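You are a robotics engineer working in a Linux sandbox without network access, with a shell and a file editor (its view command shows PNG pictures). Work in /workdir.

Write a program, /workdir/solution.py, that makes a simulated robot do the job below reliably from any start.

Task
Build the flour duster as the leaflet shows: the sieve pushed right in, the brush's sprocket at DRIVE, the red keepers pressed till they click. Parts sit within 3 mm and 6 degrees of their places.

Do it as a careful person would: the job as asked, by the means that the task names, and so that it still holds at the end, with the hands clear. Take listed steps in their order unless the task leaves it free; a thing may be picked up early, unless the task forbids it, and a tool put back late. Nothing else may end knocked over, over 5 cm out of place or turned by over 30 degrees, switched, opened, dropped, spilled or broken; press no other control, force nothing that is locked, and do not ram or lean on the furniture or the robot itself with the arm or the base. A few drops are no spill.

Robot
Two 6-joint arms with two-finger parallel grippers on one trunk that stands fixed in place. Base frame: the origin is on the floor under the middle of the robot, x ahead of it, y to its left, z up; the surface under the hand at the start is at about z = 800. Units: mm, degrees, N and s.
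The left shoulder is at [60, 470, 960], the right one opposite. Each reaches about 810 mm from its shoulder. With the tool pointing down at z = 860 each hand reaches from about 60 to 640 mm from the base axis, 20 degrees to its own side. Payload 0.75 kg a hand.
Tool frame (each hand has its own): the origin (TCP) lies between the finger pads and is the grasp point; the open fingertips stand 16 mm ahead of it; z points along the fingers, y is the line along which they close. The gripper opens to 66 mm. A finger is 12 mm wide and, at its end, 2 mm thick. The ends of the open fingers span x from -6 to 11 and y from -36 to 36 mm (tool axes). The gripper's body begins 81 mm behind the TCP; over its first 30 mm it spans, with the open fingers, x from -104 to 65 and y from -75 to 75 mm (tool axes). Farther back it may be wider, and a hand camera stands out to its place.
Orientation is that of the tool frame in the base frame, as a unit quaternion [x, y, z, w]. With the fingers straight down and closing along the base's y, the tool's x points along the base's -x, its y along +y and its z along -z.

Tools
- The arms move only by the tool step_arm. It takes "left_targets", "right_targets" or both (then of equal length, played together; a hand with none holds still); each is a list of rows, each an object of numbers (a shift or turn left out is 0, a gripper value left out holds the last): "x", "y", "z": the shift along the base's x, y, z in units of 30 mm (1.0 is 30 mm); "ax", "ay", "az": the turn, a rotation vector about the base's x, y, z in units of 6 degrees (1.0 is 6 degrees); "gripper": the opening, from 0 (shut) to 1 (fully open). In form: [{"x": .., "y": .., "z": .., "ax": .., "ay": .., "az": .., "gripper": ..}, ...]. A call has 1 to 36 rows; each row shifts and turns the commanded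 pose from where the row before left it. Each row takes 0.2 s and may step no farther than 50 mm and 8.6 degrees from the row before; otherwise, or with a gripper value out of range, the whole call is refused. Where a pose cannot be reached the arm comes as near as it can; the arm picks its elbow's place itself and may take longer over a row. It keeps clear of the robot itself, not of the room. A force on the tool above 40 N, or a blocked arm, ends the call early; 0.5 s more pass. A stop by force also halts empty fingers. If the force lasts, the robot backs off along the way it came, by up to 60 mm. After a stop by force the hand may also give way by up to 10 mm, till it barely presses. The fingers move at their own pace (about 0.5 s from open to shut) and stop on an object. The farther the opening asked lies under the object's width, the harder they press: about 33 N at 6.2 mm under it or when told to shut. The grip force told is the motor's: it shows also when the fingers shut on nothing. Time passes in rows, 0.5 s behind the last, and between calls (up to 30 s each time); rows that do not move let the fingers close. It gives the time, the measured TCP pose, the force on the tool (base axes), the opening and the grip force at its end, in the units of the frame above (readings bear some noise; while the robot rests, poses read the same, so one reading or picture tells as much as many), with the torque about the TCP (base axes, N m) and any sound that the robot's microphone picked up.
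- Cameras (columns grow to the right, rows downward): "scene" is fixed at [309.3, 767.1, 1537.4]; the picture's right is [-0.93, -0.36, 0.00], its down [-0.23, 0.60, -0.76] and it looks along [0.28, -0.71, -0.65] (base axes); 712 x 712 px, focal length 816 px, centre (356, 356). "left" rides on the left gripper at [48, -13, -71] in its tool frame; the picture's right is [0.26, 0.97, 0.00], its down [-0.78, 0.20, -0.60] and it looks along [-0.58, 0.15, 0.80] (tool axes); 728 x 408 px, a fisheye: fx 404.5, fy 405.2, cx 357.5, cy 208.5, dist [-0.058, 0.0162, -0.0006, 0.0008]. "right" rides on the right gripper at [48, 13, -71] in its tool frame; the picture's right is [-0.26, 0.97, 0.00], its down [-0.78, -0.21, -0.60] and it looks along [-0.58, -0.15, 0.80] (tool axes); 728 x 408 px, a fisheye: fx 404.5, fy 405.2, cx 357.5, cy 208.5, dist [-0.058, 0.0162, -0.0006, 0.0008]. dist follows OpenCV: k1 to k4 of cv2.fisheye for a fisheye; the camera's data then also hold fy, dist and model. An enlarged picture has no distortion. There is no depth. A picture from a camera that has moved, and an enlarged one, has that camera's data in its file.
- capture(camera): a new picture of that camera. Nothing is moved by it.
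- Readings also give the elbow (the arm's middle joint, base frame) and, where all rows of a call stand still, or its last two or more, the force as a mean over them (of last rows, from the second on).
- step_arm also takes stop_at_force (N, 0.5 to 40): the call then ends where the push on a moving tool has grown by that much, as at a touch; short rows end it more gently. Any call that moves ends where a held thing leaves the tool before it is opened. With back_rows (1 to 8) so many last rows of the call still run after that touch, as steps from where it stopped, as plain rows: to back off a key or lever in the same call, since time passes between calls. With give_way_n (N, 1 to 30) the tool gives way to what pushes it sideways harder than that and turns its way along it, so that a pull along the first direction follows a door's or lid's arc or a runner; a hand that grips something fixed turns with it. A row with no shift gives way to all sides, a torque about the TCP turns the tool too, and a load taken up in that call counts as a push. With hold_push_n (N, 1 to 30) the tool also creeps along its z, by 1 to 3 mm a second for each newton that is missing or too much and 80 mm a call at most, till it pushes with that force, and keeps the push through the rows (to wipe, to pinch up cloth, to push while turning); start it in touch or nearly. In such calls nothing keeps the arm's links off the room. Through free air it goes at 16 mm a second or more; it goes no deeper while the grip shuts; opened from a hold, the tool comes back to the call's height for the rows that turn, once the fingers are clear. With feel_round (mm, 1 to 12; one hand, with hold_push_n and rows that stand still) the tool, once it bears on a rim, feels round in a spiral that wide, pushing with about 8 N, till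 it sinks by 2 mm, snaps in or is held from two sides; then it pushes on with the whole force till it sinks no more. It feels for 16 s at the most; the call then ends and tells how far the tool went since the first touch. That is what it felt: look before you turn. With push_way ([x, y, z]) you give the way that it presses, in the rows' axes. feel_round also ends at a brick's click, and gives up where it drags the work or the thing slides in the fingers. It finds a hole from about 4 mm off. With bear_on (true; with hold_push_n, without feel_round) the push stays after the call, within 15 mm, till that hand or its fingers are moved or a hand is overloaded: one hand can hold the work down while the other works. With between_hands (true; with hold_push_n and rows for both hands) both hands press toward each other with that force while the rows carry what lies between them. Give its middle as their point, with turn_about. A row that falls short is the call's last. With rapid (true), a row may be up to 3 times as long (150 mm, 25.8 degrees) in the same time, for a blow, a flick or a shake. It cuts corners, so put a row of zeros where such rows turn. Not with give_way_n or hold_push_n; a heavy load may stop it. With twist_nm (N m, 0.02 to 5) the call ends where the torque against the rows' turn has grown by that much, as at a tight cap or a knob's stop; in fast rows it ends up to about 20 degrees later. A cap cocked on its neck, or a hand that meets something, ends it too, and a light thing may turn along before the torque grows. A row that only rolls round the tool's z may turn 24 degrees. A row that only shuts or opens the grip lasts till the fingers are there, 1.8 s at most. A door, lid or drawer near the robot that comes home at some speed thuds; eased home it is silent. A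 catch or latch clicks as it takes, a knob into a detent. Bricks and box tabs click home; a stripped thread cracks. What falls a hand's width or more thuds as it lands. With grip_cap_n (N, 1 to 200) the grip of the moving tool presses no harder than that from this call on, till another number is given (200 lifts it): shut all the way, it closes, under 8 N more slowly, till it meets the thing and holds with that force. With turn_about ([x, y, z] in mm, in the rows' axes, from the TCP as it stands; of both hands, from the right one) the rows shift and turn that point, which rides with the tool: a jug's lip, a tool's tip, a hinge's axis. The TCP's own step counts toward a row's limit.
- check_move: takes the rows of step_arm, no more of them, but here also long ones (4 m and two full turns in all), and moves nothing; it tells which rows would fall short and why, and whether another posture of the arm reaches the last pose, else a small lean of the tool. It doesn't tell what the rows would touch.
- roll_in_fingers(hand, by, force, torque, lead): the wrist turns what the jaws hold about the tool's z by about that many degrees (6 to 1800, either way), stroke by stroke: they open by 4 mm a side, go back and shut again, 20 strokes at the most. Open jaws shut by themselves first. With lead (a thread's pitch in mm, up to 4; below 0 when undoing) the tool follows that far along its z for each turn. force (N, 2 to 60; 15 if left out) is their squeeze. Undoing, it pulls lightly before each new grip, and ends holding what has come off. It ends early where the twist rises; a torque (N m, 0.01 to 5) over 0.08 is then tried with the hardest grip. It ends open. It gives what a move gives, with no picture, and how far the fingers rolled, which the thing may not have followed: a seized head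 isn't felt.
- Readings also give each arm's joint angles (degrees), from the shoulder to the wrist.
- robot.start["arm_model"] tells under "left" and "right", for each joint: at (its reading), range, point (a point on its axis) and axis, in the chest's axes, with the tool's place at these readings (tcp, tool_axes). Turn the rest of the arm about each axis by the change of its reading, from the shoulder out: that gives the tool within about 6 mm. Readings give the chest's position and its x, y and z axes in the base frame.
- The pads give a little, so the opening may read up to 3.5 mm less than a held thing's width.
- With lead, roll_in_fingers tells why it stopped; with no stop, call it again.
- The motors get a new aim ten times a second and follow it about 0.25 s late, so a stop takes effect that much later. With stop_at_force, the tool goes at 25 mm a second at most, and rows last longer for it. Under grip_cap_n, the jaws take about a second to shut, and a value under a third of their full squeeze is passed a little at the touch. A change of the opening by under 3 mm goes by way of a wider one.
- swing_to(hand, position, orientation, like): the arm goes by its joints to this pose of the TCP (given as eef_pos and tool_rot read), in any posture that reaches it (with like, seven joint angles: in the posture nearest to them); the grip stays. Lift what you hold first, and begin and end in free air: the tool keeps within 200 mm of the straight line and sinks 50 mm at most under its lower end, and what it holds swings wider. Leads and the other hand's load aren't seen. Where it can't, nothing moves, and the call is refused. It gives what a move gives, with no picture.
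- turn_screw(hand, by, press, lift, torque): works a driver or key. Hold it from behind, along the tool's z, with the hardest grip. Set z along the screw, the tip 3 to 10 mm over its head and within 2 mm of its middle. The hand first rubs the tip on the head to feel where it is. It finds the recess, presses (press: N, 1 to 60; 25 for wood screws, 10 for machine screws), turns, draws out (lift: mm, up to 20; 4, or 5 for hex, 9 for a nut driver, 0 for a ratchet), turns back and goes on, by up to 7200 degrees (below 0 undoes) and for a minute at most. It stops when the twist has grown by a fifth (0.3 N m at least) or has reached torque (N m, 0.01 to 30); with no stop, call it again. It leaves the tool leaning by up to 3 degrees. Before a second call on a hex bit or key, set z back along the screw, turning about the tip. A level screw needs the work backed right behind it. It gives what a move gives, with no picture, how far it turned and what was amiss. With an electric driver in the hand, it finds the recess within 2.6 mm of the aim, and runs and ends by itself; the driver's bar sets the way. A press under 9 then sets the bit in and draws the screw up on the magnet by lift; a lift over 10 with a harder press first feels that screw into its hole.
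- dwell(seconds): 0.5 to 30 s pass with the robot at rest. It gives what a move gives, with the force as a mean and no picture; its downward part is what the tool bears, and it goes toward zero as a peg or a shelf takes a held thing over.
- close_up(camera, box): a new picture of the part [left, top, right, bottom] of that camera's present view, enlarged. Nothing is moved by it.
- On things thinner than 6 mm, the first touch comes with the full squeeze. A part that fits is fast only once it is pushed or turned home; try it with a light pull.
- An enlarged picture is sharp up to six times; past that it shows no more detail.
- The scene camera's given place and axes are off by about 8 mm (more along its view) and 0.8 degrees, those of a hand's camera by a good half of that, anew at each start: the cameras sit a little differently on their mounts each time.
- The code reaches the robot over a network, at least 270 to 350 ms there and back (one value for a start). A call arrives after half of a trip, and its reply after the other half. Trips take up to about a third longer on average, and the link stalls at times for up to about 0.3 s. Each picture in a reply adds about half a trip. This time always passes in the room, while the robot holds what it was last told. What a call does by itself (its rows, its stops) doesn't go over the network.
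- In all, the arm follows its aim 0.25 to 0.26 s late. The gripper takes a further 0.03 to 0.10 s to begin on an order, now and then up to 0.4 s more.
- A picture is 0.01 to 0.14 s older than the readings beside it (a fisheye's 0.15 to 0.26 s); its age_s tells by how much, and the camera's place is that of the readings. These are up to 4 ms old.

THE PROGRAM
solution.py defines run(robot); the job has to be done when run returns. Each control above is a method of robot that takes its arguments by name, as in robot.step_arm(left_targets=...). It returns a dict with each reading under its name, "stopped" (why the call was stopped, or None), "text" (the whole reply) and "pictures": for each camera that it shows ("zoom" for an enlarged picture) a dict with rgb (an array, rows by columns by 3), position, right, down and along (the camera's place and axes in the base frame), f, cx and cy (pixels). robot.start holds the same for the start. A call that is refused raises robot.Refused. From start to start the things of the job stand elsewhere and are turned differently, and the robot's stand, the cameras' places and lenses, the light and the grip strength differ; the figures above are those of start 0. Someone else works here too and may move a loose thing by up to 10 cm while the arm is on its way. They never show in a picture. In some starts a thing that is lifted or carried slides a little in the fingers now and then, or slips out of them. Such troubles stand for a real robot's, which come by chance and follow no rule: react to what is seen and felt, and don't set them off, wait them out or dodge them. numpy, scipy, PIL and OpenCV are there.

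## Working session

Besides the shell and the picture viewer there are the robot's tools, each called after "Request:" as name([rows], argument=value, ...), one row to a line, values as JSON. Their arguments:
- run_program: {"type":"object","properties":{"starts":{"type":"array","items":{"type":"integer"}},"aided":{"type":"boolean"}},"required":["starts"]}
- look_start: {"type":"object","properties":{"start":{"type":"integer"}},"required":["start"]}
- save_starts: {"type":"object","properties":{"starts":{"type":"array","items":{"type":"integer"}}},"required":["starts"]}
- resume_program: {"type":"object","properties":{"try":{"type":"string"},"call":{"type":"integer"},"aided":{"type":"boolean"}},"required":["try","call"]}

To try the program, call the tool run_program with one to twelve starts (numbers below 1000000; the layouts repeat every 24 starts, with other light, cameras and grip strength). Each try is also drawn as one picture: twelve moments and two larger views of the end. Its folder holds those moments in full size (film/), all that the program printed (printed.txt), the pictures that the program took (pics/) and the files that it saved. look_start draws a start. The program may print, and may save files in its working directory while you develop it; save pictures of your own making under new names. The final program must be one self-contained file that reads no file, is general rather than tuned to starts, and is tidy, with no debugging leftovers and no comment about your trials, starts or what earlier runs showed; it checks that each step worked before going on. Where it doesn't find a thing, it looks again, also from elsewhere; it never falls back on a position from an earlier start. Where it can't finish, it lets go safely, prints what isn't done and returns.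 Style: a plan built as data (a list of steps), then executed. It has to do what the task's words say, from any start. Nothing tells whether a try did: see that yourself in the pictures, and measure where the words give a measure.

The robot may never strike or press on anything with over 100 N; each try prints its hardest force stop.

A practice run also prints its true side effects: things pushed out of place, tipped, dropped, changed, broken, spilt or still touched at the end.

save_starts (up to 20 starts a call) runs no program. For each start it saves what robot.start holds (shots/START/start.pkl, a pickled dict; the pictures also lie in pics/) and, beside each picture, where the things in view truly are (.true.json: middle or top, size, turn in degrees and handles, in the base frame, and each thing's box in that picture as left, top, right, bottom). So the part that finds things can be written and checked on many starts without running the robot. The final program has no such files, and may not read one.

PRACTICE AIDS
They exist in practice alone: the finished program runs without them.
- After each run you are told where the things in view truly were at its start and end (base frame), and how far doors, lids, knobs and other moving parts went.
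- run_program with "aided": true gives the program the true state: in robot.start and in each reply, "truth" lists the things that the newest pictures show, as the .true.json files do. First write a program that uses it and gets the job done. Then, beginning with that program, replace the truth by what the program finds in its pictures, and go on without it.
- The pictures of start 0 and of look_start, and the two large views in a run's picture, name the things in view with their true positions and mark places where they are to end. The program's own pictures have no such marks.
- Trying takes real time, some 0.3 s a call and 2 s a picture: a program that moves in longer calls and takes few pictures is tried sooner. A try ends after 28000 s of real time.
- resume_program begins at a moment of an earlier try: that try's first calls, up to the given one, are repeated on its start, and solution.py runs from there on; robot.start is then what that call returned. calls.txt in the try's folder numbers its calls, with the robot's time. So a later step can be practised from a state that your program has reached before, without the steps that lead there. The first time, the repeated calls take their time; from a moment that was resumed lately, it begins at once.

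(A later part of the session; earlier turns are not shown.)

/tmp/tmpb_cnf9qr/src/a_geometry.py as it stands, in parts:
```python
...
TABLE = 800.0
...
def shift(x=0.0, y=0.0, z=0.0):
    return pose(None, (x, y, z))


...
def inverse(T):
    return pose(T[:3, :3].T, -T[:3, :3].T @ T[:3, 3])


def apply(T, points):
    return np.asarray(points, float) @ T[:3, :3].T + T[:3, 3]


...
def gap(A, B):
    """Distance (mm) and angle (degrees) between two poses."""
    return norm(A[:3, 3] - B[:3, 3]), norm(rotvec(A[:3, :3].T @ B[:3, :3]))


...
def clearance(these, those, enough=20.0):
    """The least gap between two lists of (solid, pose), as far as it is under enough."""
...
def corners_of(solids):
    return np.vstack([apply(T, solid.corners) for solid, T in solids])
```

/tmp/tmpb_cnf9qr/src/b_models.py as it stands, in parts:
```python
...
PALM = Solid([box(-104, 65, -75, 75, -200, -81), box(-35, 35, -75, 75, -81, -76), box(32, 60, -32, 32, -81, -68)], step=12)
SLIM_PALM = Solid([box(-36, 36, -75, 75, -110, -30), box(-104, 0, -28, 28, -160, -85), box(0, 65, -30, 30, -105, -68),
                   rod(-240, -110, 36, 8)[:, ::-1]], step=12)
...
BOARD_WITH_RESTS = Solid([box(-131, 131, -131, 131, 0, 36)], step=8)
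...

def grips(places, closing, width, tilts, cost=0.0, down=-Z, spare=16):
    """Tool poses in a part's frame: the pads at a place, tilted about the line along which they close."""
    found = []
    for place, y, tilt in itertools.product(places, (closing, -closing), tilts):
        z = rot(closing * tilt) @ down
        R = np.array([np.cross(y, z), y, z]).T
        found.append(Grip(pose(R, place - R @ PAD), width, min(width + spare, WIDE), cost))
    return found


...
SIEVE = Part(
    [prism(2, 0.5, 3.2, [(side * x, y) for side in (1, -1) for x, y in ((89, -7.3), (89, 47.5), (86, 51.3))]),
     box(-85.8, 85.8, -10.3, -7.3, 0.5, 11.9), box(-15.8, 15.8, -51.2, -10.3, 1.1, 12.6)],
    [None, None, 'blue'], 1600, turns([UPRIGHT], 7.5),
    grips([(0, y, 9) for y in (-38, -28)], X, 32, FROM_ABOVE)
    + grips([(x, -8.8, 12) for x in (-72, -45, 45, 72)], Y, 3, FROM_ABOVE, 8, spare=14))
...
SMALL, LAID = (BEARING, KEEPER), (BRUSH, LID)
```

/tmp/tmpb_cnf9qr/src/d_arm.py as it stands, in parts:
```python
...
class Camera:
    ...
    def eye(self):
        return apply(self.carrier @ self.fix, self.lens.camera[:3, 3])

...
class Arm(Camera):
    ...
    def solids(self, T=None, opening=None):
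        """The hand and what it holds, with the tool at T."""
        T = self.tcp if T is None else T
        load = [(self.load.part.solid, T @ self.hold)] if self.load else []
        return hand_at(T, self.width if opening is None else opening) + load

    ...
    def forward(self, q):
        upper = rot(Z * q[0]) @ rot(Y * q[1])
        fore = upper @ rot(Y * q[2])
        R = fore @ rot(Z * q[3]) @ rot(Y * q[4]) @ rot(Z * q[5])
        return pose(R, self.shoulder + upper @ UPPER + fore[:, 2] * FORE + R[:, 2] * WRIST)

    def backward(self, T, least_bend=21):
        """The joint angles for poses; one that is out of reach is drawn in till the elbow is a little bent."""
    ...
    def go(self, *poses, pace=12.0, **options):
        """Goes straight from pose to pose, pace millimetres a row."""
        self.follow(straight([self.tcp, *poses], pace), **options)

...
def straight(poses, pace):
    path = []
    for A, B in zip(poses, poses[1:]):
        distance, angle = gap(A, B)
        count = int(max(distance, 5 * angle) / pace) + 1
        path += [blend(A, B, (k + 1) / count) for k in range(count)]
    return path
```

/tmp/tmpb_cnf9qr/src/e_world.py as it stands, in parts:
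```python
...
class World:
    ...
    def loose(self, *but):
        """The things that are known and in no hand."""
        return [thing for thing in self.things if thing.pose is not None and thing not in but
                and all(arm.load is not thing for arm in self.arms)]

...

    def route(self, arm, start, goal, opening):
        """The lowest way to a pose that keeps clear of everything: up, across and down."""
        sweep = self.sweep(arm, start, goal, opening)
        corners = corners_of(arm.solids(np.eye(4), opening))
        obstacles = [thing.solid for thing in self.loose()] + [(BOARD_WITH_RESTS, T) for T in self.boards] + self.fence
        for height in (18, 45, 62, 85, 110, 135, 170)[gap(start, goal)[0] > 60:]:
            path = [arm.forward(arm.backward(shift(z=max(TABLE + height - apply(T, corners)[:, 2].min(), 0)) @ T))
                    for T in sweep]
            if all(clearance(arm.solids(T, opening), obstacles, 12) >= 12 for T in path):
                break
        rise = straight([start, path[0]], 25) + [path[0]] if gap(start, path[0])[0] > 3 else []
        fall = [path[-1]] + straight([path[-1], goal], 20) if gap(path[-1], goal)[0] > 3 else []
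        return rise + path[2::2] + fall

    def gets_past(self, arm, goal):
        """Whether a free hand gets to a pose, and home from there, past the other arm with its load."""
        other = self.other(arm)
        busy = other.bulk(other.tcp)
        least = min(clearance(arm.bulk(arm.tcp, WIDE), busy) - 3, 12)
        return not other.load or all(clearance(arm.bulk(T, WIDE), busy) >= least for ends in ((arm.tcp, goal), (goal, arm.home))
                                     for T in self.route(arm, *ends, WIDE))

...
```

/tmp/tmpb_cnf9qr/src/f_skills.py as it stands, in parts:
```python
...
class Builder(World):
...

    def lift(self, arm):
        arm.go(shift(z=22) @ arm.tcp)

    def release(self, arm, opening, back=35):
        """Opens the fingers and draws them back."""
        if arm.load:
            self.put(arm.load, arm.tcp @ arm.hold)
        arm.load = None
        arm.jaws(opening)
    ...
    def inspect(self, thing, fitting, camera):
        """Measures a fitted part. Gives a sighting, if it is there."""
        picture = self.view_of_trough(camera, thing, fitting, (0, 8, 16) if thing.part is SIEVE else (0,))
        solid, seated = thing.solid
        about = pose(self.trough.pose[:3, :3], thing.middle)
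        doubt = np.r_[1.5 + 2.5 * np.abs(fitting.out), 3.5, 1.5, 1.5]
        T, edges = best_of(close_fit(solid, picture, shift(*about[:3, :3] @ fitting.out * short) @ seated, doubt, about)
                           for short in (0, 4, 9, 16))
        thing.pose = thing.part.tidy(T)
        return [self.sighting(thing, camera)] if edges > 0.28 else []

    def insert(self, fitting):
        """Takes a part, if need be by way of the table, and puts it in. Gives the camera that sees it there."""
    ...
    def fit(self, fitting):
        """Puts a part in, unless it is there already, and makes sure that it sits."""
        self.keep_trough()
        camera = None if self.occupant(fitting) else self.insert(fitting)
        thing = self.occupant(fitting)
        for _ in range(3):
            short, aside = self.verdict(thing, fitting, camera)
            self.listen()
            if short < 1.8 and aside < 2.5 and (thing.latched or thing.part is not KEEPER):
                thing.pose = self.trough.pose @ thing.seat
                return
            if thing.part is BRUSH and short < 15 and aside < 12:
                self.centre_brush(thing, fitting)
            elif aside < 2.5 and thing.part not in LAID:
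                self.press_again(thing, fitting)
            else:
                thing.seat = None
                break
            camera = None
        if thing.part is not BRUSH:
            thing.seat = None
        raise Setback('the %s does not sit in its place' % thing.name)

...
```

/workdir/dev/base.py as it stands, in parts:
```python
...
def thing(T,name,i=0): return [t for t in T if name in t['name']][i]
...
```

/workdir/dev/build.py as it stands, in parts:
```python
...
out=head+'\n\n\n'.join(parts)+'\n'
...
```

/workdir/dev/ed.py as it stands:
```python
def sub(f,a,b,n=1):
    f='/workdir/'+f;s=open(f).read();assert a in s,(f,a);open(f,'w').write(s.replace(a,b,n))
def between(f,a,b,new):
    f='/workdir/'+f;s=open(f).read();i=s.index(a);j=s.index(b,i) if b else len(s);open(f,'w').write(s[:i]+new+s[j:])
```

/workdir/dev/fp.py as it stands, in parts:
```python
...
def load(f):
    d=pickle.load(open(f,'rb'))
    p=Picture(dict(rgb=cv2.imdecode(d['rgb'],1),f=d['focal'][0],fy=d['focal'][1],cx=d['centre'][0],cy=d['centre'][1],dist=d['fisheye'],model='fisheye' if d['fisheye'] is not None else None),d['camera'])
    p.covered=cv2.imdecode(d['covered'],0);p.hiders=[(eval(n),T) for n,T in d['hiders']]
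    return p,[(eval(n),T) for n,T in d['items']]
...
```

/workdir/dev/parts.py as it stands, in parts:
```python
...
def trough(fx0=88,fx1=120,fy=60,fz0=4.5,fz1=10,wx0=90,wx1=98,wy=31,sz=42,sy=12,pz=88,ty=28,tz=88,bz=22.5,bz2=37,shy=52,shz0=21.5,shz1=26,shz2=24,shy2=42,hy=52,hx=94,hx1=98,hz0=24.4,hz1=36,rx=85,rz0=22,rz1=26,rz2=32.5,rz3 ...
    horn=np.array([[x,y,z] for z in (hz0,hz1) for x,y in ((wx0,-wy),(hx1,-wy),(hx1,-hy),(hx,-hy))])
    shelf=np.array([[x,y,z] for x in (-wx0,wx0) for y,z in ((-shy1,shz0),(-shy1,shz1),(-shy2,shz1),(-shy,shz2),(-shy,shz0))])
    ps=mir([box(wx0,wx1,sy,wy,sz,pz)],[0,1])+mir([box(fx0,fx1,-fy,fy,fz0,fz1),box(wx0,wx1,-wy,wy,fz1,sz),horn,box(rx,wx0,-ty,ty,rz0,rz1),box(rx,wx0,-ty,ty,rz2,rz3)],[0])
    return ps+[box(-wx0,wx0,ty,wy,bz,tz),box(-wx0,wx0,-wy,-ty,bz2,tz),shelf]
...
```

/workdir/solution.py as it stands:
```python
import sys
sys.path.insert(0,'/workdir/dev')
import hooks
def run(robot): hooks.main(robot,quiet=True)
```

```bash
cd /workdir; cat src/a_geometry.py | sed -n 60,215p; cat dev/ed.py; cat dev/stub.sh; cat dev/dig.sh
```

```text
    return T @ pose(rot(step[3:]), step[:3])


def gap(A, B):
    """Distance (mm) and angle (degrees) between two poses."""
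    return norm(A[:3, 3] - B[:3, 3]), norm(rotvec(A[:3, :3].T @ B[:3, :3]))


def blend(A, B, t):
    return pose(A[:3, :3] @ rot(t * rotvec(A[:3, :3].T @ B[:3, :3])), (1 - t) * A[:3, 3] + t * B[:3, 3])


def norm(vector):
    return float(np.linalg.norm(vector))


def unit(vectors):
    vectors = np.asarray(vectors, float)
    return vectors / (np.linalg.norm(vectors, axis=-1, keepdims=True) + 1e-12)


def angle_between(a, b):
    return float(np.degrees(np.arccos(np.clip(unit(a) @ unit(b), -1, 1))))


def heading(vector):
    return float(np.degrees(np.arctan2(vector[1], vector[0])))


def first(entry):
    return entry[0]


def wrap(angle):
    return (angle + 180) % 360 - 180


# ---------------------------------------------------------------- solids


def box(x0, x1, y0, y1, z0, z1):
    return np.array(list(itertools.product((x0, x1), (y0, y1), (z0, z1))), float)


def bevelled(bevel, *limits):
    corners = box(*limits)
    inward = np.sign(corners.mean(0) - corners) * bevel
    return np.vstack([corners + inward * (1 - axis) for axis in np.eye(3)])


def prism(axis, start, end, outline):
    """A convex outline in the other two axes, drawn out along one axis."""
    return np.array([np.insert(np.array(p, float), axis, at) for at in (start, end) for p in outline])


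def rod(x0, x1, radius, sides=20):
    angles = np.arange(sides) * 2 * np.pi / sides
    return prism(0, x0, x1, radius * np.stack([np.cos(angles), np.sin(angles)], 1))


def mirrored(pieces, *axes):
    for axis in axes:
        pieces = pieces + [p * (1 - 2 * axis) for p in pieces]
    return pieces


class Solid:
    """A union of convex pieces, with points sampled along its edges."""

    def __init__(self, pieces, colours=None, step=2.0):
        self.pieces = pieces
        self.colours = colours if isinstance(colours, list) else [colours] * len(pieces)
        self.corners = np.vstack(pieces)
        self.low, self.high = self.corners.min(0), self.corners.max(0)
        self.middle = (self.low + self.high) / 2
        self.radius = np.linalg.norm(self.corners - self.middle, axis=1).max()
        faces, samples, first = [], [], 0
        for index, piece in enumerate(pieces):
            planes = ConvexHull(piece).equations
            planes = planes[np.unique(planes.round(4) + 0.0, axis=0, return_index=True)[1]]
            faces.append(planes)
            on = np.abs(piece @ planes[:, :3].T + planes[:, 3]) < 1e-4
            for i, j in itertools.combinations(range(len(piece)), 2):
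                shared = np.flatnonzero(on[i] & on[j])
                if len(shared) > 1:
                    count = norm(piece[i] - piece[j]) / step
                    count = int(min(count, 8 + count / 2) + (0.618 * (i + j)) % 1)
                    samples += [(first + i, first + j, index, (k + 0.5) / count, *planes[shared[:2], :3].ravel())
                                for k in range(count)]
            first += len(piece)
        most = max(map(len, faces))
        self.planes = np.array([np.vstack([f] + [f[:1]] * (most - len(f))) for f in faces])
        samples = np.array(samples)
        a, b = self.corners[samples[:, 0].astype(int)], self.corners[samples[:, 1].astype(int)]
        points, along = a + (b - a) * samples[:, 3:4], unit(b - a)
        side = unit(np.cross(along, (0.31, 0.53, 0.79)))
        filled = np.mean([self.depth(points + 0.1 * (side * np.cos(w) + np.cross(along, side) * np.sin(w))) > -1e-6
                          for w in np.arange(36) * np.pi / 18], 0)
        self.sharp = (samples[:, 4:7] * samples[:, 7:10]).sum(1) < 0.9
        self.samples, self.points, self.along = samples, points, along
        self.only(lambda _: np.where(self.sharp, np.abs(filled - 0.5) > 0.04, True) & (filled < 0.9))
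        self.skin = np.vstack([self.corners, self.points[::max(1, int(2.5 / step))]])

    def only(self, test):
        """Keeps the edge points that pass the test."""
        keep = test(self.points)
        self.samples, self.points, self.along, self.sharp = (
            values[keep] for values in (self.samples, self.points, self.along, self.sharp))
        self.normals = self.samples[:, 4:].reshape(-1, 2, 3)
        self.owner = self.samples[:, 2].astype(int)
        return self

    def depth(self, points):
        """How deep points lie in the solid; below zero outside."""
        return -(np.tensordot(points, self.planes[..., :3], (1, 2)) + self.planes[..., 3]).max(2).min(1)

    def hides(self, points, eye, grown=-0.05):
        start = np.tensordot(points, self.planes[..., :3], (1, 2)) + self.planes[..., 3] - grown
        rate = self.planes[..., :3] @ eye + self.planes[..., 3] - grown - start
        at = -start / np.where(np.abs(rate) < 1e-9, 1e-9, rate)
        enter, leave = np.where(rate < 0, at, 0).max(2), np.where(rate >= 0, at, 1).min(2)
        return (np.maximum(enter, 0) < np.minimum(leave, 1)).any(1)

    def edges_seen(self, eye, most, among=True):
        """The numbers of so many edge points, at the most, that are seen from a place."""
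        facing = np.einsum('nfj,nj->nf', self.normals, eye - self.points) > 0
        seen = thinned(np.flatnonzero(np.where(self.sharp, facing.any(1), facing[:, 0] != facing[:, 1]) & among), most)
        return seen[~self.hides(self.points[seen], eye)]


def thinned(values, most):
    return values[np.linspace(0, len(values) - 1, min(most, len(values))).astype(int)]


def clearance(these, those, enough=20.0):
    """The least gap between two lists of (solid, pose), as far as it is under enough."""
    least = enough
    for one, other in itertools.product(these, those):
        if norm(apply(one[1], one[0].middle) - apply(other[1], other[0].middle)) < one[0].radius + other[0].radius + least:
            for (solid, T), (skin, S) in ((one, other), (other, one)):
                points = apply(inverse(T) @ S, skin.skin)
                points = points[((points > solid.low - least) & (points < solid.high + least)).all(1)]
                if len(points):
                    least = min(least, -solid.depth(points).max())
                if least < -2:
                    return least
    return least


def corners_of(solids):
    return np.vstack([apply(T, solid.corners) for solid, T in solids])
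def sub(f,a,b,n=1):
    f='/workdir/'+f;s=open(f).read();assert a in s,(f,a);open(f,'w').write(s.replace(a,b,n))
def between(f,a,b,new):
    f='/workdir/'+f;s=open(f).read();i=s.index(a);j=s.index(b,i) if b else len(s);open(f,'w').write(s[:i]+new+s[j:])
#!/bin/bash
# usage: stub.sh 'args to hooks.main'
cat > /workdir/solution.py <<EOT
import sys
sys.path.insert(0,'/workdir/dev')
import hooks
def run(robot): hooks.main(robot,$1)
EOT
#!/bin/bash
# usage: dig.sh RUN
for d in $(ls -d /workdir/runs/$1_start* | sort -t t -k3 -n); do echo "== $(basename $d)"; grep -h "PRINT\|Error\|STOPPED\|CENTRE\|AGAIN\|FEEL\|FREE\|pop" $d/trace.txt | cut -c1-${2:-140}; done
```

```bash
cd /workdir; cat src/c_vision.py; cat dev/hooks.py
```

```text
from b_models import *
# ---------------------------------------------------------------- pictures and model fitting


def ramp(value, low, high):
    return np.clip((value - low) / (high - low), 0, 1)


class Picture:
    """A picture with its lens, its camera's pose and what stands in front of it."""

    def __init__(self, data, camera):
        self.rgb, self.camera = np.asarray(data['rgb']), camera
        self.focal = np.array([data['f'], data.get('fy', data['f'])], float)
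        self.centre = np.array([data['cx'], data['cy']], float)
        self.fisheye = data['dist'] if data.get('model') == 'fisheye' else None
        self.size = np.array(self.rgb.shape[1::-1])
        self.tone = cv2.GaussianBlur(np.sqrt(self.rgb.astype(np.float32) + 10) * 16, (0, 0), 0.8)
        self.covered = np.zeros(self.rgb.shape[:2], np.uint8)
        self.masks, self.hiders = {}, []

    def bent(self, angle):
        return angle * np.polyval([*self.fisheye[::-1], 1], angle * angle)

    def pixels(self, points):
        """Where points given in the camera's axes appear."""
        if self.fisheye is None:
            scale = 1 / np.maximum(points[..., 2:], 1e-3)
        else:
            aside = np.linalg.norm(points[..., :2], axis=-1, keepdims=True) + 1e-9
            scale = self.bent(np.arctan2(aside, points[..., 2:])) / aside
        return self.centre + self.focal * points[..., :2] * scale

    def project(self, points):
        return self.pixels(apply(inverse(self.camera), points))

    def rays(self, pixels):
        """The directions of pixels in the base frame."""
        flat_on = (np.asarray(pixels, float) - self.centre) / self.focal
        if self.fisheye is not None:
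            aside = np.linalg.norm(flat_on, axis=-1, keepdims=True) + 1e-9
            angles = np.linspace(0, 1.5, 150)
            flat_on = flat_on / aside * np.tan(np.interp(aside, self.bent(angles), angles))
        return unit(np.concatenate([flat_on, np.ones_like(flat_on[..., :1])], -1)) @ self.camera[:3, :3].T

    def on_plane(self, pixels, height):
        rays, eye = self.rays(pixels), self.camera[:3, 3]
        return eye + rays * (height - eye[2]) / np.minimum(rays[..., 2:], -1e-3)

    def shows(self, pixels, border=3):
        inside = ((pixels > border) & (pixels < self.size - border)).all(-1)
        at = np.clip(pixels, 0, self.size - 1).astype(int)
        return inside & (self.covered[at[..., 1], at[..., 0]] == 0)

    def scale(self, place):
        """Pixels to the millimetre at a place."""
        return self.focal[0] / max(apply(inverse(self.camera), place)[2] if self.fisheye is None
                                   else norm(place - self.camera[:3, 3]), 20)

    def paint(self, canvas, pieces, T, shrink=1.0, origin=0):
        seen = inverse(self.camera) @ T
        for piece in pieces:
            points = apply(seen, piece)
            if points[:, 2].min() > 1:
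                outline = np.clip((self.pixels(points) * shrink - origin - 0.5) * 8, -1e5, 1e5).astype(np.int32)
                cv2.fillConvexPoly(canvas, cv2.convexHull(outline), 1, shift=3)
        return canvas

    def cover(self, pieces, T, border=4):
        """Marks the part of the picture that these pieces hide."""
        area = self.paint(np.zeros_like(self.covered), pieces, T)
        self.covered |= cv2.dilate(area, np.ones((2 * border + 1,) * 2, np.uint8))

    def mask(self, colour):
        """How much each pixel looks like the colour, from 0 to 1."""
        if colour not in self.masks:
            r, g, b = cv2.split(cv2.GaussianBlur(self.rgb.astype(np.float32), (0, 0), 0.8) + 12)
            low, high = np.minimum(np.minimum(r, g), b), np.maximum(np.maximum(r, g), b)
            full_blue = b + 2 * np.maximum(b - 245, 0)
            self.masks[colour] = {
                'red': lambda: ramp(r / np.maximum(g, b), 1.3, 1.7) * ramp(r, 60, 85),
                'blue': lambda: ramp(full_blue / r, 1.35, 1.7) * ramp(full_blue / g, 1.15, 1.35) * ramp(b, 45, 70),
                'tan': lambda: np.maximum(ramp(np.minimum(r, g), 250, 260), ramp(r / b, 1.15, 1.3) * ramp(r / g, 0.88, 0.96)
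                                          * ramp(g / b, 1.05, 1.15) * ramp(r, 60, 90)),
                'gold': lambda: ramp(r / b, 1.6, 2.1) * ramp(g / b, 1.3, 1.6) * ramp(r / g, 0.95, 1.05),
                'green': lambda: ramp(g / r, 1.25, 1.5) * ramp(g / b, 1.03, 1.15) * ramp(b / r, 0.85, 1.0) * ramp(g, 45, 65),
                'white': lambda: ramp(low / high, 0.62, 0.78) * ramp(low, 75, 125),
            }[colour]().astype(np.float32)
        return self.masks[colour]


def sample(image, pixels):
    at = (pixels - 0.5).astype(np.float32)
    return cv2.remap(image, at[..., 0], at[..., 1], cv2.INTER_LINEAR, borderMode=cv2.BORDER_REPLICATE)


def outline(solid, picture, T, most):
    """The solid's edge points that the picture shows: their numbers, pixels and normals."""
    eye, seen = picture.camera[:3, 3], inverse(picture.camera) @ T
    points = apply(seen, solid.points)
    within = (points[:, 2] > 10) & picture.shows(picture.pixels(points))
    index = thinned(solid.edges_seen(apply(inverse(T), eye), 2 * most, within), most)
    for other, place in picture.hiders:
        index = index[~other.hides(apply(inverse(place) @ T, solid.points[index]), apply(inverse(place), eye), 0.3)]
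    pixels = picture.pixels(apply(seen, solid.points[index]))
    along = unit(picture.pixels(apply(seen, solid.points[index] + 0.1 * solid.along[index])) - pixels)
    return index, pixels, along[:, ::-1] * (-1, 1)


def edges_near(solid, picture, index, pixels, normals, reach, keep=5):
    """For each edge point, the offsets and strengths of the picture's edges along its normal."""
    steps = np.arange(-int(reach) - 2, int(reach) + 3)
    line = pixels[:, None] + normals[:, None] * steps[:, None]
    along = normals[:, None, ::-1] * (-1, 1)
    tones = np.array([sample(picture.tone, line + aside * along) for aside in (-3, -1, 1, 3)])
    slopes = (tones[:, :, 2:] - tones[:, :, :-2]) / 3.5
    mean = slopes.mean(0)
    slope = np.sqrt(np.einsum('nsc,nsc->ns', mean, mean))
    uneven = np.sqrt(np.einsum('ansc,ansc->ns', slopes - mean, slopes - mean) / 4)
    before, here, after = slope[:, :-2], slope[:, 1:-1], slope[:, 2:]
    strength = np.where((here > before) & (here >= after), np.maximum(here - uneven[:, 1:-1] - 0.4, 0), 0)
    strength = strength / (strength + np.float32(3)) * picture.shows(line[:, 2:-2], 0)
    for colour in set(solid.colours) - {None}:
        rows = np.array([c == colour for c in solid.colours])[solid.owner[index]]
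        if rows.any():
            like = sample(picture.mask(colour), line[rows])
            strength[rows] *= 0.1 + 0.9 * np.maximum(like[:, :-4], like[:, 4:])
    offset = steps[2:-2] + 0.5 * (before - after) / np.minimum(before - 2 * here + after, -1e-6)
    best = np.argsort(-strength, 1)[:, :keep]
    return np.take_along_axis(np.clip(offset, -reach - 1, reach + 1), best, 1), np.take_along_axis(strength, best, 1)


def fit(solid, picture, T, doubt, about, tries=24, seed=0):
    """Lays the solid's edges on the picture's. T is right within doubt: three shifts along the axes
    of about and three turns round them. Gives the pose and how well the edges match."""
    doubt, chance, moved = np.array(doubt, float), np.random.default_rng(seed), np.zeros(6)
    held = inverse(about) @ T
    for share in (1, 0.5, 0.2, 0, 0):
        index, pixels, normals = outline(solid, picture, T, 300 if share else 600)
        if len(index) < 15:
            return T, 0.0
        J = np.stack([((picture.project(apply(nudge(about, moved + step) @ held, solid.points[index])) - pixels) * normals).sum(1)
                      for step in np.eye(6) * 0.01], 1) * 100
        fine = max(0.7, 0.22 * picture.scale(apply(T, solid.middle)))
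        spread = share * np.sqrt(np.mean((J * doubt) ** 2) * 6)
        offset, strength = edges_near(solid, picture, index, pixels, normals, min(2 * spread + 4 * fine, 70))
        steps = chance.normal(size=(tries if share else 1, 6)) * doubt * share * 0.8
        steps[0] = 0
        for width in np.geomspace(max(spread / 3, 1.5 * fine), max(spread / 12, fine), 9 if share else 4):
            miss = (offset - (steps @ J.T)[..., None]).astype(np.float32) / np.float32(width)
            match = strength * np.exp(-0.5 * np.minimum(miss * miss, 60))
            belief = match / (match.sum(2, keepdims=True) + 0.15) * (40 / len(index) / width ** 2)
            normal = (J.T * belief.sum(2)[:, None]) @ J + np.diag(doubt ** -2.0)
            pull = (belief * offset).sum(2) @ J - moved / doubt ** 2
            steps = np.linalg.solve(normal, pull[..., None])[..., 0]
        scores = match.max(2).mean(1) - 0.002 * (((steps + moved) / doubt) ** 2).sum(1)
        moved = moved + steps[scores.argmax()]
        T = nudge(about, moved) @ held
    return T, float(scores.max())


def best_of(fits):
    return max(fits, key=lambda found: found[1])


def close_fit(solid, picture, T, doubt, about):
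    return best_of(fit(solid, picture, T, doubt, about, 36, seed) for seed in range(3))


def free_fit(solid, picture, T, doubt, rounds=4):
    """Fits again from the best pose so far till the match grows no better. doubt: mm across
    and along the view, degrees round the axes across it and round the view."""
    score = -1.0
    for seed in range(rounds):
        middle = apply(T, solid.middle)
        ray = unit(middle - picture.camera[:3, 3])
        across = unit(np.cross(picture.camera[:3, 1], ray))
        about = pose(np.array([across, np.cross(ray, across), ray]).T, middle)
        other, match = fit(solid, picture, T, np.array(doubt)[[0, 0, 1, 2, 2, 3]], about, 36 if seed else 24, seed)
        gain = match - score
        if gain > 0:
            T, score = other, match
        if gain < 0.01:
            break
    return T, score


def search(part, picture, place, span, rotations):
    """Slides the part, in each of these rotations, over the picture within span of a place.
    Gives (score, pose) for each rotation, best first."""
    solid, eye = part.solid, picture.camera[:3, 3]
    shrink = min(1.0, 30 / solid.radius / picture.scale(place))
    slide = int(span * picture.scale(place) * shrink) + 1
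    half = 48 + slide
    origin = picture.project(place) * shrink - half

    def window(image, border):
        blurred = cv2.GaussianBlur(image, (0, 0), 0.45 / shrink)
        return cv2.warpAffine(blurred, np.c_[np.eye(2) * shrink, shrink / 2 - 0.5 - origin], (2 * half,) * 2,
                              borderMode=border)

    free = window((picture.covered == 0).astype(np.float32), cv2.BORDER_CONSTANT)
    tone = window(picture.tone, cv2.BORDER_REPLICATE)
    dx, dy = cv2.Sobel(tone, -1, 1, 0) / 8, cv2.Sobel(tone, -1, 0, 1) / 8
    slopes = np.array([np.linalg.norm(dx * np.cos(a) + dy * np.sin(a), axis=2) for a in np.arange(8) * np.pi / 8])
    maps = [cv2.GaussianBlur(np.maximum(s - 0.8 * t, 0) / (s + 8) * free, (0, 0), 0.8)
            for s, t in zip(slopes, np.roll(slopes, 4, 0))]
    maps = np.lib.stride_tricks.sliding_window_view(np.array(maps, np.float32), (2 * slide + 1,) * 2, (1, 2))
    if part.colour:
        colour = (window(picture.mask(part.colour), cv2.BORDER_REPLICATE) - 0.5) * free
    found = []
    for R in rotations:
        T = pose(R, place - R @ solid.middle)
        index = solid.edges_seen(apply(inverse(T), eye), 150)
        points = apply(T, solid.points[index])
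        pixels = picture.project(points)
        along = picture.project(points + solid.along[index] @ R.T) - pixels
        way = np.round(np.arctan2(along[:, 1], along[:, 0]) / np.pi * 8 + 4).astype(int) % 8
        at = np.clip(pixels * shrink - origin - slide, 0, 95).astype(int)
        scores = maps[way, at[:, 1], at[:, 0]].mean(0)
        if part.colour:
            area = picture.paint(np.zeros((96, 96), np.uint8), part.coloured[part.colour], T, shrink, origin + slide)
            ring = cv2.dilate(area, np.ones((7, 7), np.uint8)) - area
            kernel = (area / max(area.sum(), 1) - ring / max(ring.sum(), 1)).astype(np.float32)
            scores = scores + 0.6 * cv2.matchTemplate(colour, kernel, cv2.TM_CCORR)
        row, column = np.unravel_index(scores.argmax(), scores.shape)
        middle = picture.on_plane(picture.project(place) + (np.array([column, row]) - slide) / shrink, place[2])
        found.append((float(scores.max()), pose(R, middle - R @ solid.middle)))
    return sorted(found, key=lambda f: -f[0])


def colour_match(part, picture, T, name):
    """One of the part's colours within its outline less that just outside, from -1 to 1."""
    shrink = min(1.0, 60 / part.solid.radius / picture.scale(T[:3, 3]))
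    size = tuple((picture.size * shrink).astype(int))
    area = picture.paint(np.zeros(size[::-1], np.uint8), part.coloured[name], T, shrink)
    ring = cv2.dilate(area, np.ones((9, 9), np.uint8)) - area
    free = cv2.resize(picture.covered, size, interpolation=cv2.INTER_NEAREST) == 0
    colour = cv2.resize(picture.mask(name), size, interpolation=cv2.INTER_AREA)
    inside, outside = colour[(area > 0) & free], colour[(ring > 0) & free]
    return float(inside.mean() - outside.mean()) if len(inside) > 0.2 * area.sum() and len(outside) else 0.0


def rating(part, picture, T, edges):
    """How well the picture bears out a pose; a part that is really there gets about 1.5 to 2."""
    if part.colour is None:
        return edges / 0.29
    return edges / 0.6 + sum(colour_match(part, picture, T, name) * (1.05 if name == part.colour else 0.5)
                             for name in part.coloured)


def track(part, picture, T, doubt, rounds=3):
    """The rating and pose of a part that is known to be near T."""
    T, edges = free_fit(part.solid, picture, T, doubt, rounds)
    return rating(part, picture, T, edges), T


def recognise(part, picture, place, span):
    """The rating and pose of a part that lies within span of a place, whichever way round."""
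    small = part.solid.radius < 50
    rough, fine = ((1.5, 8, 7, 7), (1, 4, 4, 4)) if small else ((4, 14, 4, 4), (2, 6, 2, 2))
    guesses = search(part, picture, place, span, part.rotations)[:6 if small else 3]
    best = max((track(part, picture, T, rough, 1) for _, T in guesses), key=first)
    best = track(part, picture, best[1], fine)
    for _ in range(2):
        rivals = [track(part, picture, best[1] @ other, fine, 2) for other in part.lookalikes]
        best, last = max([best] + rivals, key=lambda found: found[0] + 0.06 * found[1][2, 2]), best
        if best is last:
            break
    return best


def blobs(part, picture):
    """Places on the table where the picture shows about as much of the part's colour as the part has."""
    mask = picture.mask(part.colour) * (picture.covered == 0)
    if part.colour == 'white':
        grey = cv2.GaussianBlur(picture.rgb.min(2), (0, 0), 0.8)
        mask = mask * (cv2.morphologyEx(grey, cv2.MORPH_TOPHAT, np.ones((41, 41), np.uint8)) > 45)
    mask = cv2.morphologyEx((mask > 0.4).astype(np.uint8), cv2.MORPH_CLOSE, np.ones((3, 3), np.uint8))
    _, _, stats, middles = cv2.connectedComponentsWithStats(mask)
    found = []
    for area, middle in zip(stats[1:, cv2.CC_STAT_AREA], middles[1:]):
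        place = picture.on_plane(middle + 0.5, TABLE + 20)
        odd = abs(np.log(area / picture.scale(place) ** 2 / part.area))
        if odd < 1.3 and 200 < place[0] < 830 and abs(place[1]) < 620:
            found.append((odd, place))
    return [place for _, place in sorted(found, key=first)]


def boards_in(picture):
    """The poses of the green boards."""
    mask = cv2.morphologyEx((picture.mask('green') > 0.5).astype(np.uint8), cv2.MORPH_OPEN, np.ones((3, 3), np.uint8))
    points = picture.on_plane(np.argwhere(mask)[:, ::-1] + 0.5, TABLE + 5)[:, :2]
    points = points[(points[:, 0] > 350) & (points[:, 0] < 900) & (np.abs(points[:, 1]) < 600)]
    found = []
    while len(points) > 2000:
        best = (0,)
        for yaw in np.arange(0, 90, 1.5):
            R = rot(Z * yaw)[:2, :2]
            turned = points @ R
            origin = turned.min(0) - 140
            cells = ((turned - origin) / 3).astype(int)
            counts = np.zeros(cells.max(0) + 48, np.float32)
            np.add.at(counts, tuple(cells.T), 1)
            inside = sum(cv2.boxFilter(counts, -1, (side, side), normalize=False) for side in (83, 87, 91))
            at = np.unravel_index(inside.argmax(), inside.shape)
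            best = max(best, (inside[at], yaw, *(R @ (origin + 3 * np.array(at) + 1.5))))
        T = flat(best[2], best[3], TABLE, best[1])
        taken = np.abs((points - T[:2, 3]) @ T[:2, :2]).max(1) < 150
        if taken.sum() / picture.scale(T[:3, 3]) ** 2 < 10000:
            break
        found.append(T)
        points = points[~taken]
    return found


def table_in(picture):
    """The pose of the table's near right corner, from the bright rim round its dark top, if that is seen."""
    grey = picture.tone.mean(2)

    def rim(yaw, inward, offsets, stretch):
        points = offsets[:, None, None] * inward + stretch[:, None] * (X + Y - inward) + Z * TABLE
        pixels = picture.project(points @ rot(Z * yaw).T)
        tones = np.lib.stride_tricks.sliding_window_view(sample(grey, pixels), 18, 0)
        contrast = (ramp(tones[..., 0] - tones[..., 3:].max(-1), 0, 30) * picture.shows(pixels[:-17])).mean(1)
        return contrast.max(), offsets[np.flatnonzero(contrast >= 0.75 * contrast.max())[-1]]

    (near, x), yaw = max((rim(yaw, X, np.arange(130, 400, 2.5), np.arange(-450, 450, 6)), yaw) for yaw in np.arange(-12, 12, 0.3))
    right, y = rim(yaw, Y, np.arange(-720, -400, 2.5), np.arange(x, x + 560, 6))
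    return turn(Z, yaw) @ shift(x, y, TABLE) if min(near, right) > 0.1 else None
"""dev harness: logging, checkpoints, resume. solution.py = `from hooks import run` + settings"""
import os
os.environ['OMP_NUM_THREADS']=os.environ['OPENBLAS_NUM_THREADS']='1'
import sys,pickle,time,traceback,shutil,io,glob,builtins
if not os.path.exists('src'): shutil.copytree('/workdir/src','src',ignore=shutil.ignore_patterns('__pycache__'))
sys.path.insert(0,os.path.abspath('src'))
import g_main,f_skills,e_world,d_arm,c_vision,b_models
from g_main import *
cv2.setNumThreads(1)
np.set_printoptions(precision=1,suppress=True,linewidth=200)
LOG=open('trace.txt','w',buffering=1);S=type('S',(),{})();S.n=0;S.t=0;S.truth=[];S.pic=0;S.last=None
def say(*a): print('[%d %.0fs]'%(S.n,S.t),*a,file=LOG)
NAMES={id(v):k for k,v in vars(b_models).items() if isinstance(v,(Part,Solid))}
NAMES.update({id(v.solid):k+'.solid' for k,v in vars(b_models).items() if isinstance(v,Part)})
class Robot:
    def __init__(s,r): s.r=r;s.start=r.start;s.Refused=r.Refused;s.f=open('moves.pkl','wb')
    def __getattr__(s,name):
        def call(**k):
            r=getattr(s.r,name)(**k);S.n+=1;S.t=r.get('time_s',S.t)
            if 'pictures' in r and r.get('truth') is not None and r['pictures']: S.truth=r['truth']
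            if r.get('stopped'): say('STOPPED',r['stopped'])
            if r.get('heard'): say('SOUND',r['heard'])
            for q in r:
                if 'reach' in q: say('OUT OF REACH',r[q])
            pickle.dump((S.n,name,k,{a:b for a,b in r.items() if a!='pictures'}),s.f);s.f.flush()
            return r
        return call
def vec(T): return np.r_[T[:3,3],rotvec(T)]
def where(T): return '(%.1f %.1f %.1f y%.1f t%.1f)'%(*(T[:3,3]-(0,0,800)),heading(T[:,0]),angle_between(T[:3,2],Z))
TN={'trough':'trough','sieve':'drawer','bearing':'shaft bearing','keeper':'keeper','brush':'roller','lid':'duster lid'}
OFF={'trough':(0,0,44),'brush':(5,0,0),'sieve':(0,0,7),'lid':(0,0,16)}
def err(name,part,T):
    c=apply(T,OFF.get(name,part.solid.middle));ts=[t for t in S.truth if t['name'].endswith(TN[name])]
    if not ts: return ''
    t=min(ts,key=lambda t:norm(t['centre']-c));per=360/len(part.twins)
    return 'err %s y%.0f tilt %s'%(c-t['centre'],(heading(T[:,0])-t['yaw']+per/2)%per-per/2,t.get('tilt'))
def shot(picture,items,tag):
    S.pic+=1;os.makedirs('fits',exist_ok=True);im=picture.rgb[:,:,::-1].copy()
    for solid,T in items:
        for a in outline(solid,picture,T,500)[1]: cv2.circle(im,tuple(np.round((a-.5)*8).astype(int)),7,(255,255,0),-1,cv2.LINE_AA,3)
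    name='fits/%03d_%s'%(S.n,tag);cv2.imwrite(name+'.jpg',im,[1,88])
    pickle.dump(dict(rgb=cv2.imencode('.png',picture.rgb)[1],camera=picture.camera,focal=picture.focal,centre=picture.centre,fisheye=picture.fisheye,covered=cv2.imencode('.png',picture.covered)[1],
        hiders=[(NAMES.get(id(s)) or 'FINGERS[%d]'%FINGERS.index(s),T) for s,T in picture.hiders],items=[(NAMES[id(s)],T) for s,T in items]),open(name+'.pkl','wb'))
def wrap_(cls,name,after=None,before=None):
    if not hasattr(cls,name): return
    f=getattr(cls,name)
    def g(*a,**k):
        if before: before(*a,**k)
        t=time.process_time();r=f(*a,**k)
        if after: S.dt=time.process_time()-t;after(r,*a,**k)
        return r
    setattr(cls,name,g)
def keep(r,*a,**k): S.last=r
wrap_(World,'picture',keep)
def seen(tag):
    def f(r,job,thing,cam,*a,**k):
        say(tag,thing.name,cam.name,'%.2f'%r[0],where(r[1]),err(thing.name,thing.part,r[1]),'%.1fs'%S.dt);shot(S.last,[(thing.part.solid,r[1])],tag+'_'+thing.name)
    return f
wrap_(World,'spot',seen('spot'))
def ff(r,solid,picture,T0,*a,**k):
    thing=sys._getframe(2).f_locals['thing']
    say('refine',thing.name,'edges %.2f rating %.2f'%(r[1],rating(thing.part,picture,r[0],r[1])),where(r[0]),'moved %.1f %.1f'%gap(T0,thing.part.tidy(r[0])),err(thing.name,thing.part,r[0]));shot(picture,[(solid,r[0])],'refine_'+thing.name)
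wrap_(f_skills,'free_fit',ff)
wrap_(World,'calibrate',lambda r,job,s:say('calib %.2f'%r,job.left.offsets,job.right.offsets,where(job.trough.pose),'%.1fs'%S.dt))
wrap_(World,'align_camera',lambda r,job,arm:say('fix',arm.name,vec(arm.fix)))
def hb(job,arm,*a,**k): S.hold=arm.hold
def ha(r,job,arm,*a,**k):
    say('hold',arm.load.name,r,'%.2f'%S.best,'w%.1f'%arm.width,'moved',np.r_[apply(arm.hold@inverse(S.hold),PAD)-PAD,rotvec(arm.hold@inverse(S.hold))],err(arm.load.name,arm.load.part,arm.load.pose));shot(S.last,[arm.load.solid],'hold_'+arm.load.name)
wrap_(Builder,'measure_hold',ha,hb)
def cf(r,*a,**k): S.best=r[1]
wrap_(f_skills,'close_fit',cf)
wrap_(Builder,'inspect',None)
_bo=f_skills.best_of
def bo(x):
    S.best=0;x=list(x);r=_bo(x);S.best=max(S.best,r[1]);return r
def bo(x):
    old=getattr(S,'best',0);r=_bo(x);S.best=r[1] if sys._getframe(1).f_code.co_name!='measure_hold' else max(old,r[1]);return r
f_skills.best_of=bo
def lb(job,*a,**k): S.tr=job.trough.pose
def la(r,job,cam,thing,*a,**k):
    at=pose(job.trough.pose[:3,:3],thing.middle)
    say('trough by',cam.name,'%.2f'%S.best,'moved',vec(inverse(at)@job.trough.pose@inverse(S.tr)@at),where(job.trough.pose),err('trough',TROUGH,job.trough.pose))
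    h=r.hiders;r.hiders=h[:-1]+[thing.solid];shot(r,[job.trough.solid],'lineup');r.hiders=h
wrap_(Builder,'view_of_trough',la,lb)
def ia(r,job,thing,f,cam):
    say('INSPECT',thing.name,cam.name,'%.2f'%S.best,vec(inverse(job.trough.pose@thing.seat)@thing.pose),err(thing.name,thing.part,thing.pose));shot(S.last,[thing.solid],'inspect')
wrap_(Builder,'inspect',ia)
wrap_(Builder,'misfit',lambda r,job,t,f,T:say('  MISFIT',np.array(r),vec(inverse(t.seat)@T)))
wrap_(Builder,'enter',None,lambda job,arm,*a:say('  fused',err(arm.load.name,arm.load.part,arm.tcp@arm.hold),'trough',err('trough',TROUGH,job.trough.pose)))
wrap_(Builder,'sighting',lambda r,*a:say('  ray',r.ray.round(2).tolist()))
def sb(arm,*a,**k): S.n0=S.n
wrap_(Arm,'reach',lambda r,arm,T,*a,**k:S.n>S.n0 and say('  reach',S.n-S.n0,arm.miss(T)@T[:3,:3],a),sb)
wrap_(Arm,'home_in',lambda r,arm,T,way,axes,*a,**k:say('  home_in',r,S.n-S.n0,arm.miss(T)@axes,rotvec(T@inverse(arm.tcp))),sb)
wrap_(Builder,'leave',None,lambda job,arm,f,tw:arm.load.part in LAID and say('  LEAVE',arm.load.name,-arm.miss(job.tool_at(arm,f,tw,(0,0,0)))@job.trough.pose[:3,:3]))
wrap_(World,'gets_past',lambda r,*a:r or say('  NOT PAST %.1fs'%S.dt))
wrap_(Builder,'centre_brush',None,lambda *a:say('CENTRE BRUSH'))
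wrap_(Builder,'free_up',None,lambda job,t:say('FREE UP',t.name))
wrap_(Builder,'press_again',None,lambda *a:say('PRESS AGAIN'))
wrap_(Arm,'feel_in',lambda r,arm,*a,**k:say('  FEEL',[l for l in arm.reply['text'].split('\n') if not l.startswith(('left','right','chest','time'))]))
def fa(r,arm,path,*a,**k):
    if k.get('pressing'): say('  push lag',path[-1][:3,3]-arm.tcp[:3,3],'F',arm.reply[arm.name+'_contact_force'],'w',arm.width)
wrap_(Arm,'follow',fa)
def tk(job,thing,arm,g): say('take',thing.name,arm.name,'w%.0f'%g.width,'pad',apply(g.pose,PAD),'tilt %.0f'%angle_between((thing.pose@g.pose)[:3,2],-Z),'q',arm.backward(thing.pose@g.pose).round())
wrap_(Builder,'take',lambda r,job,thing,arm,g:say('  took w',arm.width),tk)
wrap_(Builder,'set_down',None,lambda job,arm,T:say('set_down',arm.load.name,where(T),'q',arm.backward(T@inverse(arm.hold)).round()))
wrap_(Builder,'move_aside',lambda r,*a:say('move_aside %.1fs'%S.dt))
wrap_(Builder,'stroke',lambda r,job,path:say('stroke',len(r.goal),'of',len(path),'to',where(r.goal[-1]),'goal',where(path[-1])))
wrap_(Builder,'line_up',None,lambda job,arm,f,tw:say('insert',arm.load.name,'q',arm.backward(job.trough.pose@f.seat@tw@inverse(arm.hold)).round()))
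class Pk(pickle.Pickler):
    def persistent_id(s,o):
        if isinstance(o,Robot): return 'robot'
        if o is FITTINGS: return 'FITTINGS'
        if isinstance(o,Fitting): return 'FITTINGS[%d]'%[id(f) for f in FITTINGS].index(id(o))
        if isinstance(o,Picture): return ('lens',o.camera,dict(rgb=np.zeros((*o.size[::-1],3),np.uint8)[:0].tolist(),size=o.size,f=o.focal[0],fy=o.focal[1],cx=o.centre[0],cy=o.centre[1],dist=o.fisheye,model='fisheye' if o.fisheye is not None else None))
        return NAMES.get(id(o)) if isinstance(o,(Part,Solid)) else None
class Un(pickle.Unpickler):
    def persistent_load(s,k):
        if k=='robot': return S.robot
        if k[0]=='lens': return Picture({**k[2],'rgb':np.zeros((*k[2]['size'][::-1],3),np.uint8)},k[1])
        return eval(k)
def checkpoint(job,i): Pk(open('ck_%d.pkl'%i,'wb')).dump((job,S.n));say('== step',i,PLAN[i][0] if i<len(PLAN) else 'end')
def printed(*a):
    if sys.exc_info()[0] not in (None,Setback): say('Error',traceback.format_exc())
    say('PRINT',*a)
    if not S.quiet: builtins.print(*a)
g_main.print=f_skills.print=e_world.print=printed
def main(robot,resume=None,upto=99,extra=None,quiet=False,begin=None,tries=6):
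    S.robot=robot=Robot(robot);i0=0;S.quiet=quiet
    try:
        if resume:
            d,i0=resume;job,S.n=Un(open('/workdir/runs/%s/ck_%d.pkl'%(d,i0),'rb')).load()
        else: job=Builder(robot,FITTINGS)
        if begin: begin(job)
        for i,(name,step) in list(enumerate(PLAN))[i0:upto]:
            checkpoint(job,i)
            if not carry_out(job,name,step,tries):
                printed('Not done:',name)
                if hasattr(job,'give_up'): job.give_up()
                break
        else: checkpoint(job,i+1) if upto>i0 else 0
        if extra: extra(job)
    except Exception:
        say(traceback.format_exc());print(traceback.format_exc()[-500:])
    say('cpu %.0f'%time.process_time())
```

```bash
cd /workdir; cat > /tmp/e1.py <<'EOF'
import sys; sys.path.insert(0,'/workdir/dev')
from ed import *
between('src/e_world.py',"    def route(self","    def gets_past(",'''    def route(self, arm, start, goal, opening):
        """The lowest way to a pose that keeps clear of everything: up, across and down."""
        sweep, ranked = self.sweep(arm, start, goal, opening), []
        corners = corners_of(arm.solids(np.eye(4), opening))
        obstacles = [thing.solid for thing in self.loose()] + [(BOARD_WITH_RESTS, T) for T in self.boards]
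        for height in (18, 45, 62, 85, 110, 135, 170)[gap(start, goal)[0] > 60:]:
            lifts = [max(TABLE + height - apply(T, corners)[:, 2].min(), 0) for T in sweep]
            path = [arm.forward(arm.backward(shift(z=lift) @ T, 21 + min(lift / 6, 13))) for lift, T in zip(lifts, sweep)]
            if height == 170 or all(clearance(arm.solids(T, opening), obstacles, 12) >= 12 for T in path):
                room = min(clearance(slimmed(arm.solids(T, opening)), self.fence, 12) for T in path)
                ranked.append((height / 40 - max(room, -2), path))
                if room >= 12:
                    break
        path = min(ranked, key=first)[1]
        rise = straight([start, path[0]], 25) + [path[0]] if gap(start, path[0])[0] > 3 else []
        fall = [path[-1]] + straight([path[-1], goal], 20) if gap(path[-1], goal)[0] > 3 else []
        return rise + path[2::2] + fall

''')
sub('src/b_models.py','''def grips(places''','''def slimmed(solids):
    """The same solids with the hand's body as it is, not with the room round it."""
    return [(SLIM_PALM if solid is PALM else solid, T) for solid, T in solids]


def grips(places''')
sub('src/f_skills.py','''    def lift(self, arm):
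        arm.go(shift(z=22) @ arm.tcp)
''','''    def lift(self, arm):
        """Raises what is held; a sieve that lies under the trough's front wall is first drawn out."""
        solid, T = arm.load.part.solid, arm.tcp @ arm.hold
        if arm.load.part is SIEVE and clearance([(solid, shift(z=z) @ T) for z in (5, 10, 16, 22)], [self.trough.solid]) < 0:
            within = apply(inverse(self.trough.pose) @ T, solid.corners)[:, 1].max() + 40
            arm.go(shift(*self.front * np.clip(within, 0, 80)) @ arm.tcp, pace=6)
        arm.go(shift(z=22) @ arm.tcp)
''')
sub('src/f_skills.py','''        doubt = np.r_[1.5 + 2.5 * np.abs(fitting.out), 3.5, 1.5, 1.5]
''','''        doubt = (1.5, 4, 0.8, 0.7, 0.5, 0.7) if thing.part is SIEVE else (1.5, 1.5, 4, 3.5, 1.5, 1.5)
''')
sub('src/f_skills.py','''            elif aside < 2.5 and thing.part not in LAID:''','''            elif aside < (7 if thing.part is SIEVE else 2.5) and thing.part not in LAID:''')
EOF
python /tmp/e1.py; grep -n "SLIM_PALM" src/*.py; cat dev/build.py; ls runs | tail -12; cat dev/off.py
```

```text
src/b_models.py:12:SLIM_PALM = Solid([box(-36, 36, -75, 75, -110, -30), box(-104, 0, -28, 28, -160, -85), box(0, 65, -30, 30, -105, -68),
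src/b_models.py:28:    return [(SLIM_PALM if solid is PALM else solid, T) for solid, T in solids]
src/f_skills.py:52:                and clearance([(SLIM_PALM, T @ grip.pose @ shift(z=z)) for z in (0, -BEFORE)], self.fence) >= max(2 * margin, 1)
import re,sys
parts=[]
for n in ('a_geometry','b_models','c_vision','d_arm','e_world','f_skills','g_main'):
    s=open('/workdir/src/%s.py'%n).read()
    s=re.sub(r'^from [a-g]_\w+ import \*\n','',s,flags=re.M)
    parts.append(s.strip('\n'))
head=open('/workdir/src/head.txt').read()
out=head+'\n\n\n'.join(parts)+'\n'
open(sys.argv[1] if len(sys.argv)>1 else '/workdir/solution.py','w').write(out)
compile(out,'solution','exec');print(len(out.split('\n')),'lines; longest',max(map(len,out.split('\n'))))
030_start20
030_start7
030_start8
030_start9
031_start0
031_start10
031_start19
031_start21
031_start23
031_start3
031_start7
031_start9
"""offline: load a checkpoint with the current src"""
import os,sys,tempfile
d=tempfile.mkdtemp();os.chdir(d);sys.path.insert(0,'/workdir/dev')
from hooks import *
import hooks
def ck(run,i):
    S.robot=None;job,_=Un(open('/workdir/runs/%s/ck_%d.pkl'%(run,i),'rb')).load()
    for t in job.things: t.__dict__.setdefault('rested',[])
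    return job
def ckr(run,i):
    job=ck(run,i)
    if int(run[:3])<29:
        st=pickle.load(open('/workdir/shots/%d/start.pkl'%(int(run.split('start')[1])%24),'rb'));job.room=table_in(job.scene.develop(st['pictures']['scene']))
    job.fence=[(STORES,job.room)]
    for arm in job.arms: arm.home=pose(aimed(0,0),(150,260*arm.sign,1060))
    job.waiting=[]
    for t in job.things: t.misses=collections.Counter()
    job.reserved=[(OUTLINE,job.trough.pose),(FOREGROUND,job.trough.pose)]
    return job
```

```bash
cd /workdir; python dev/build.py && python -c "import solution; print(len(solution.PLAN))"
```

```text
2024 lines; longest 143
14
```

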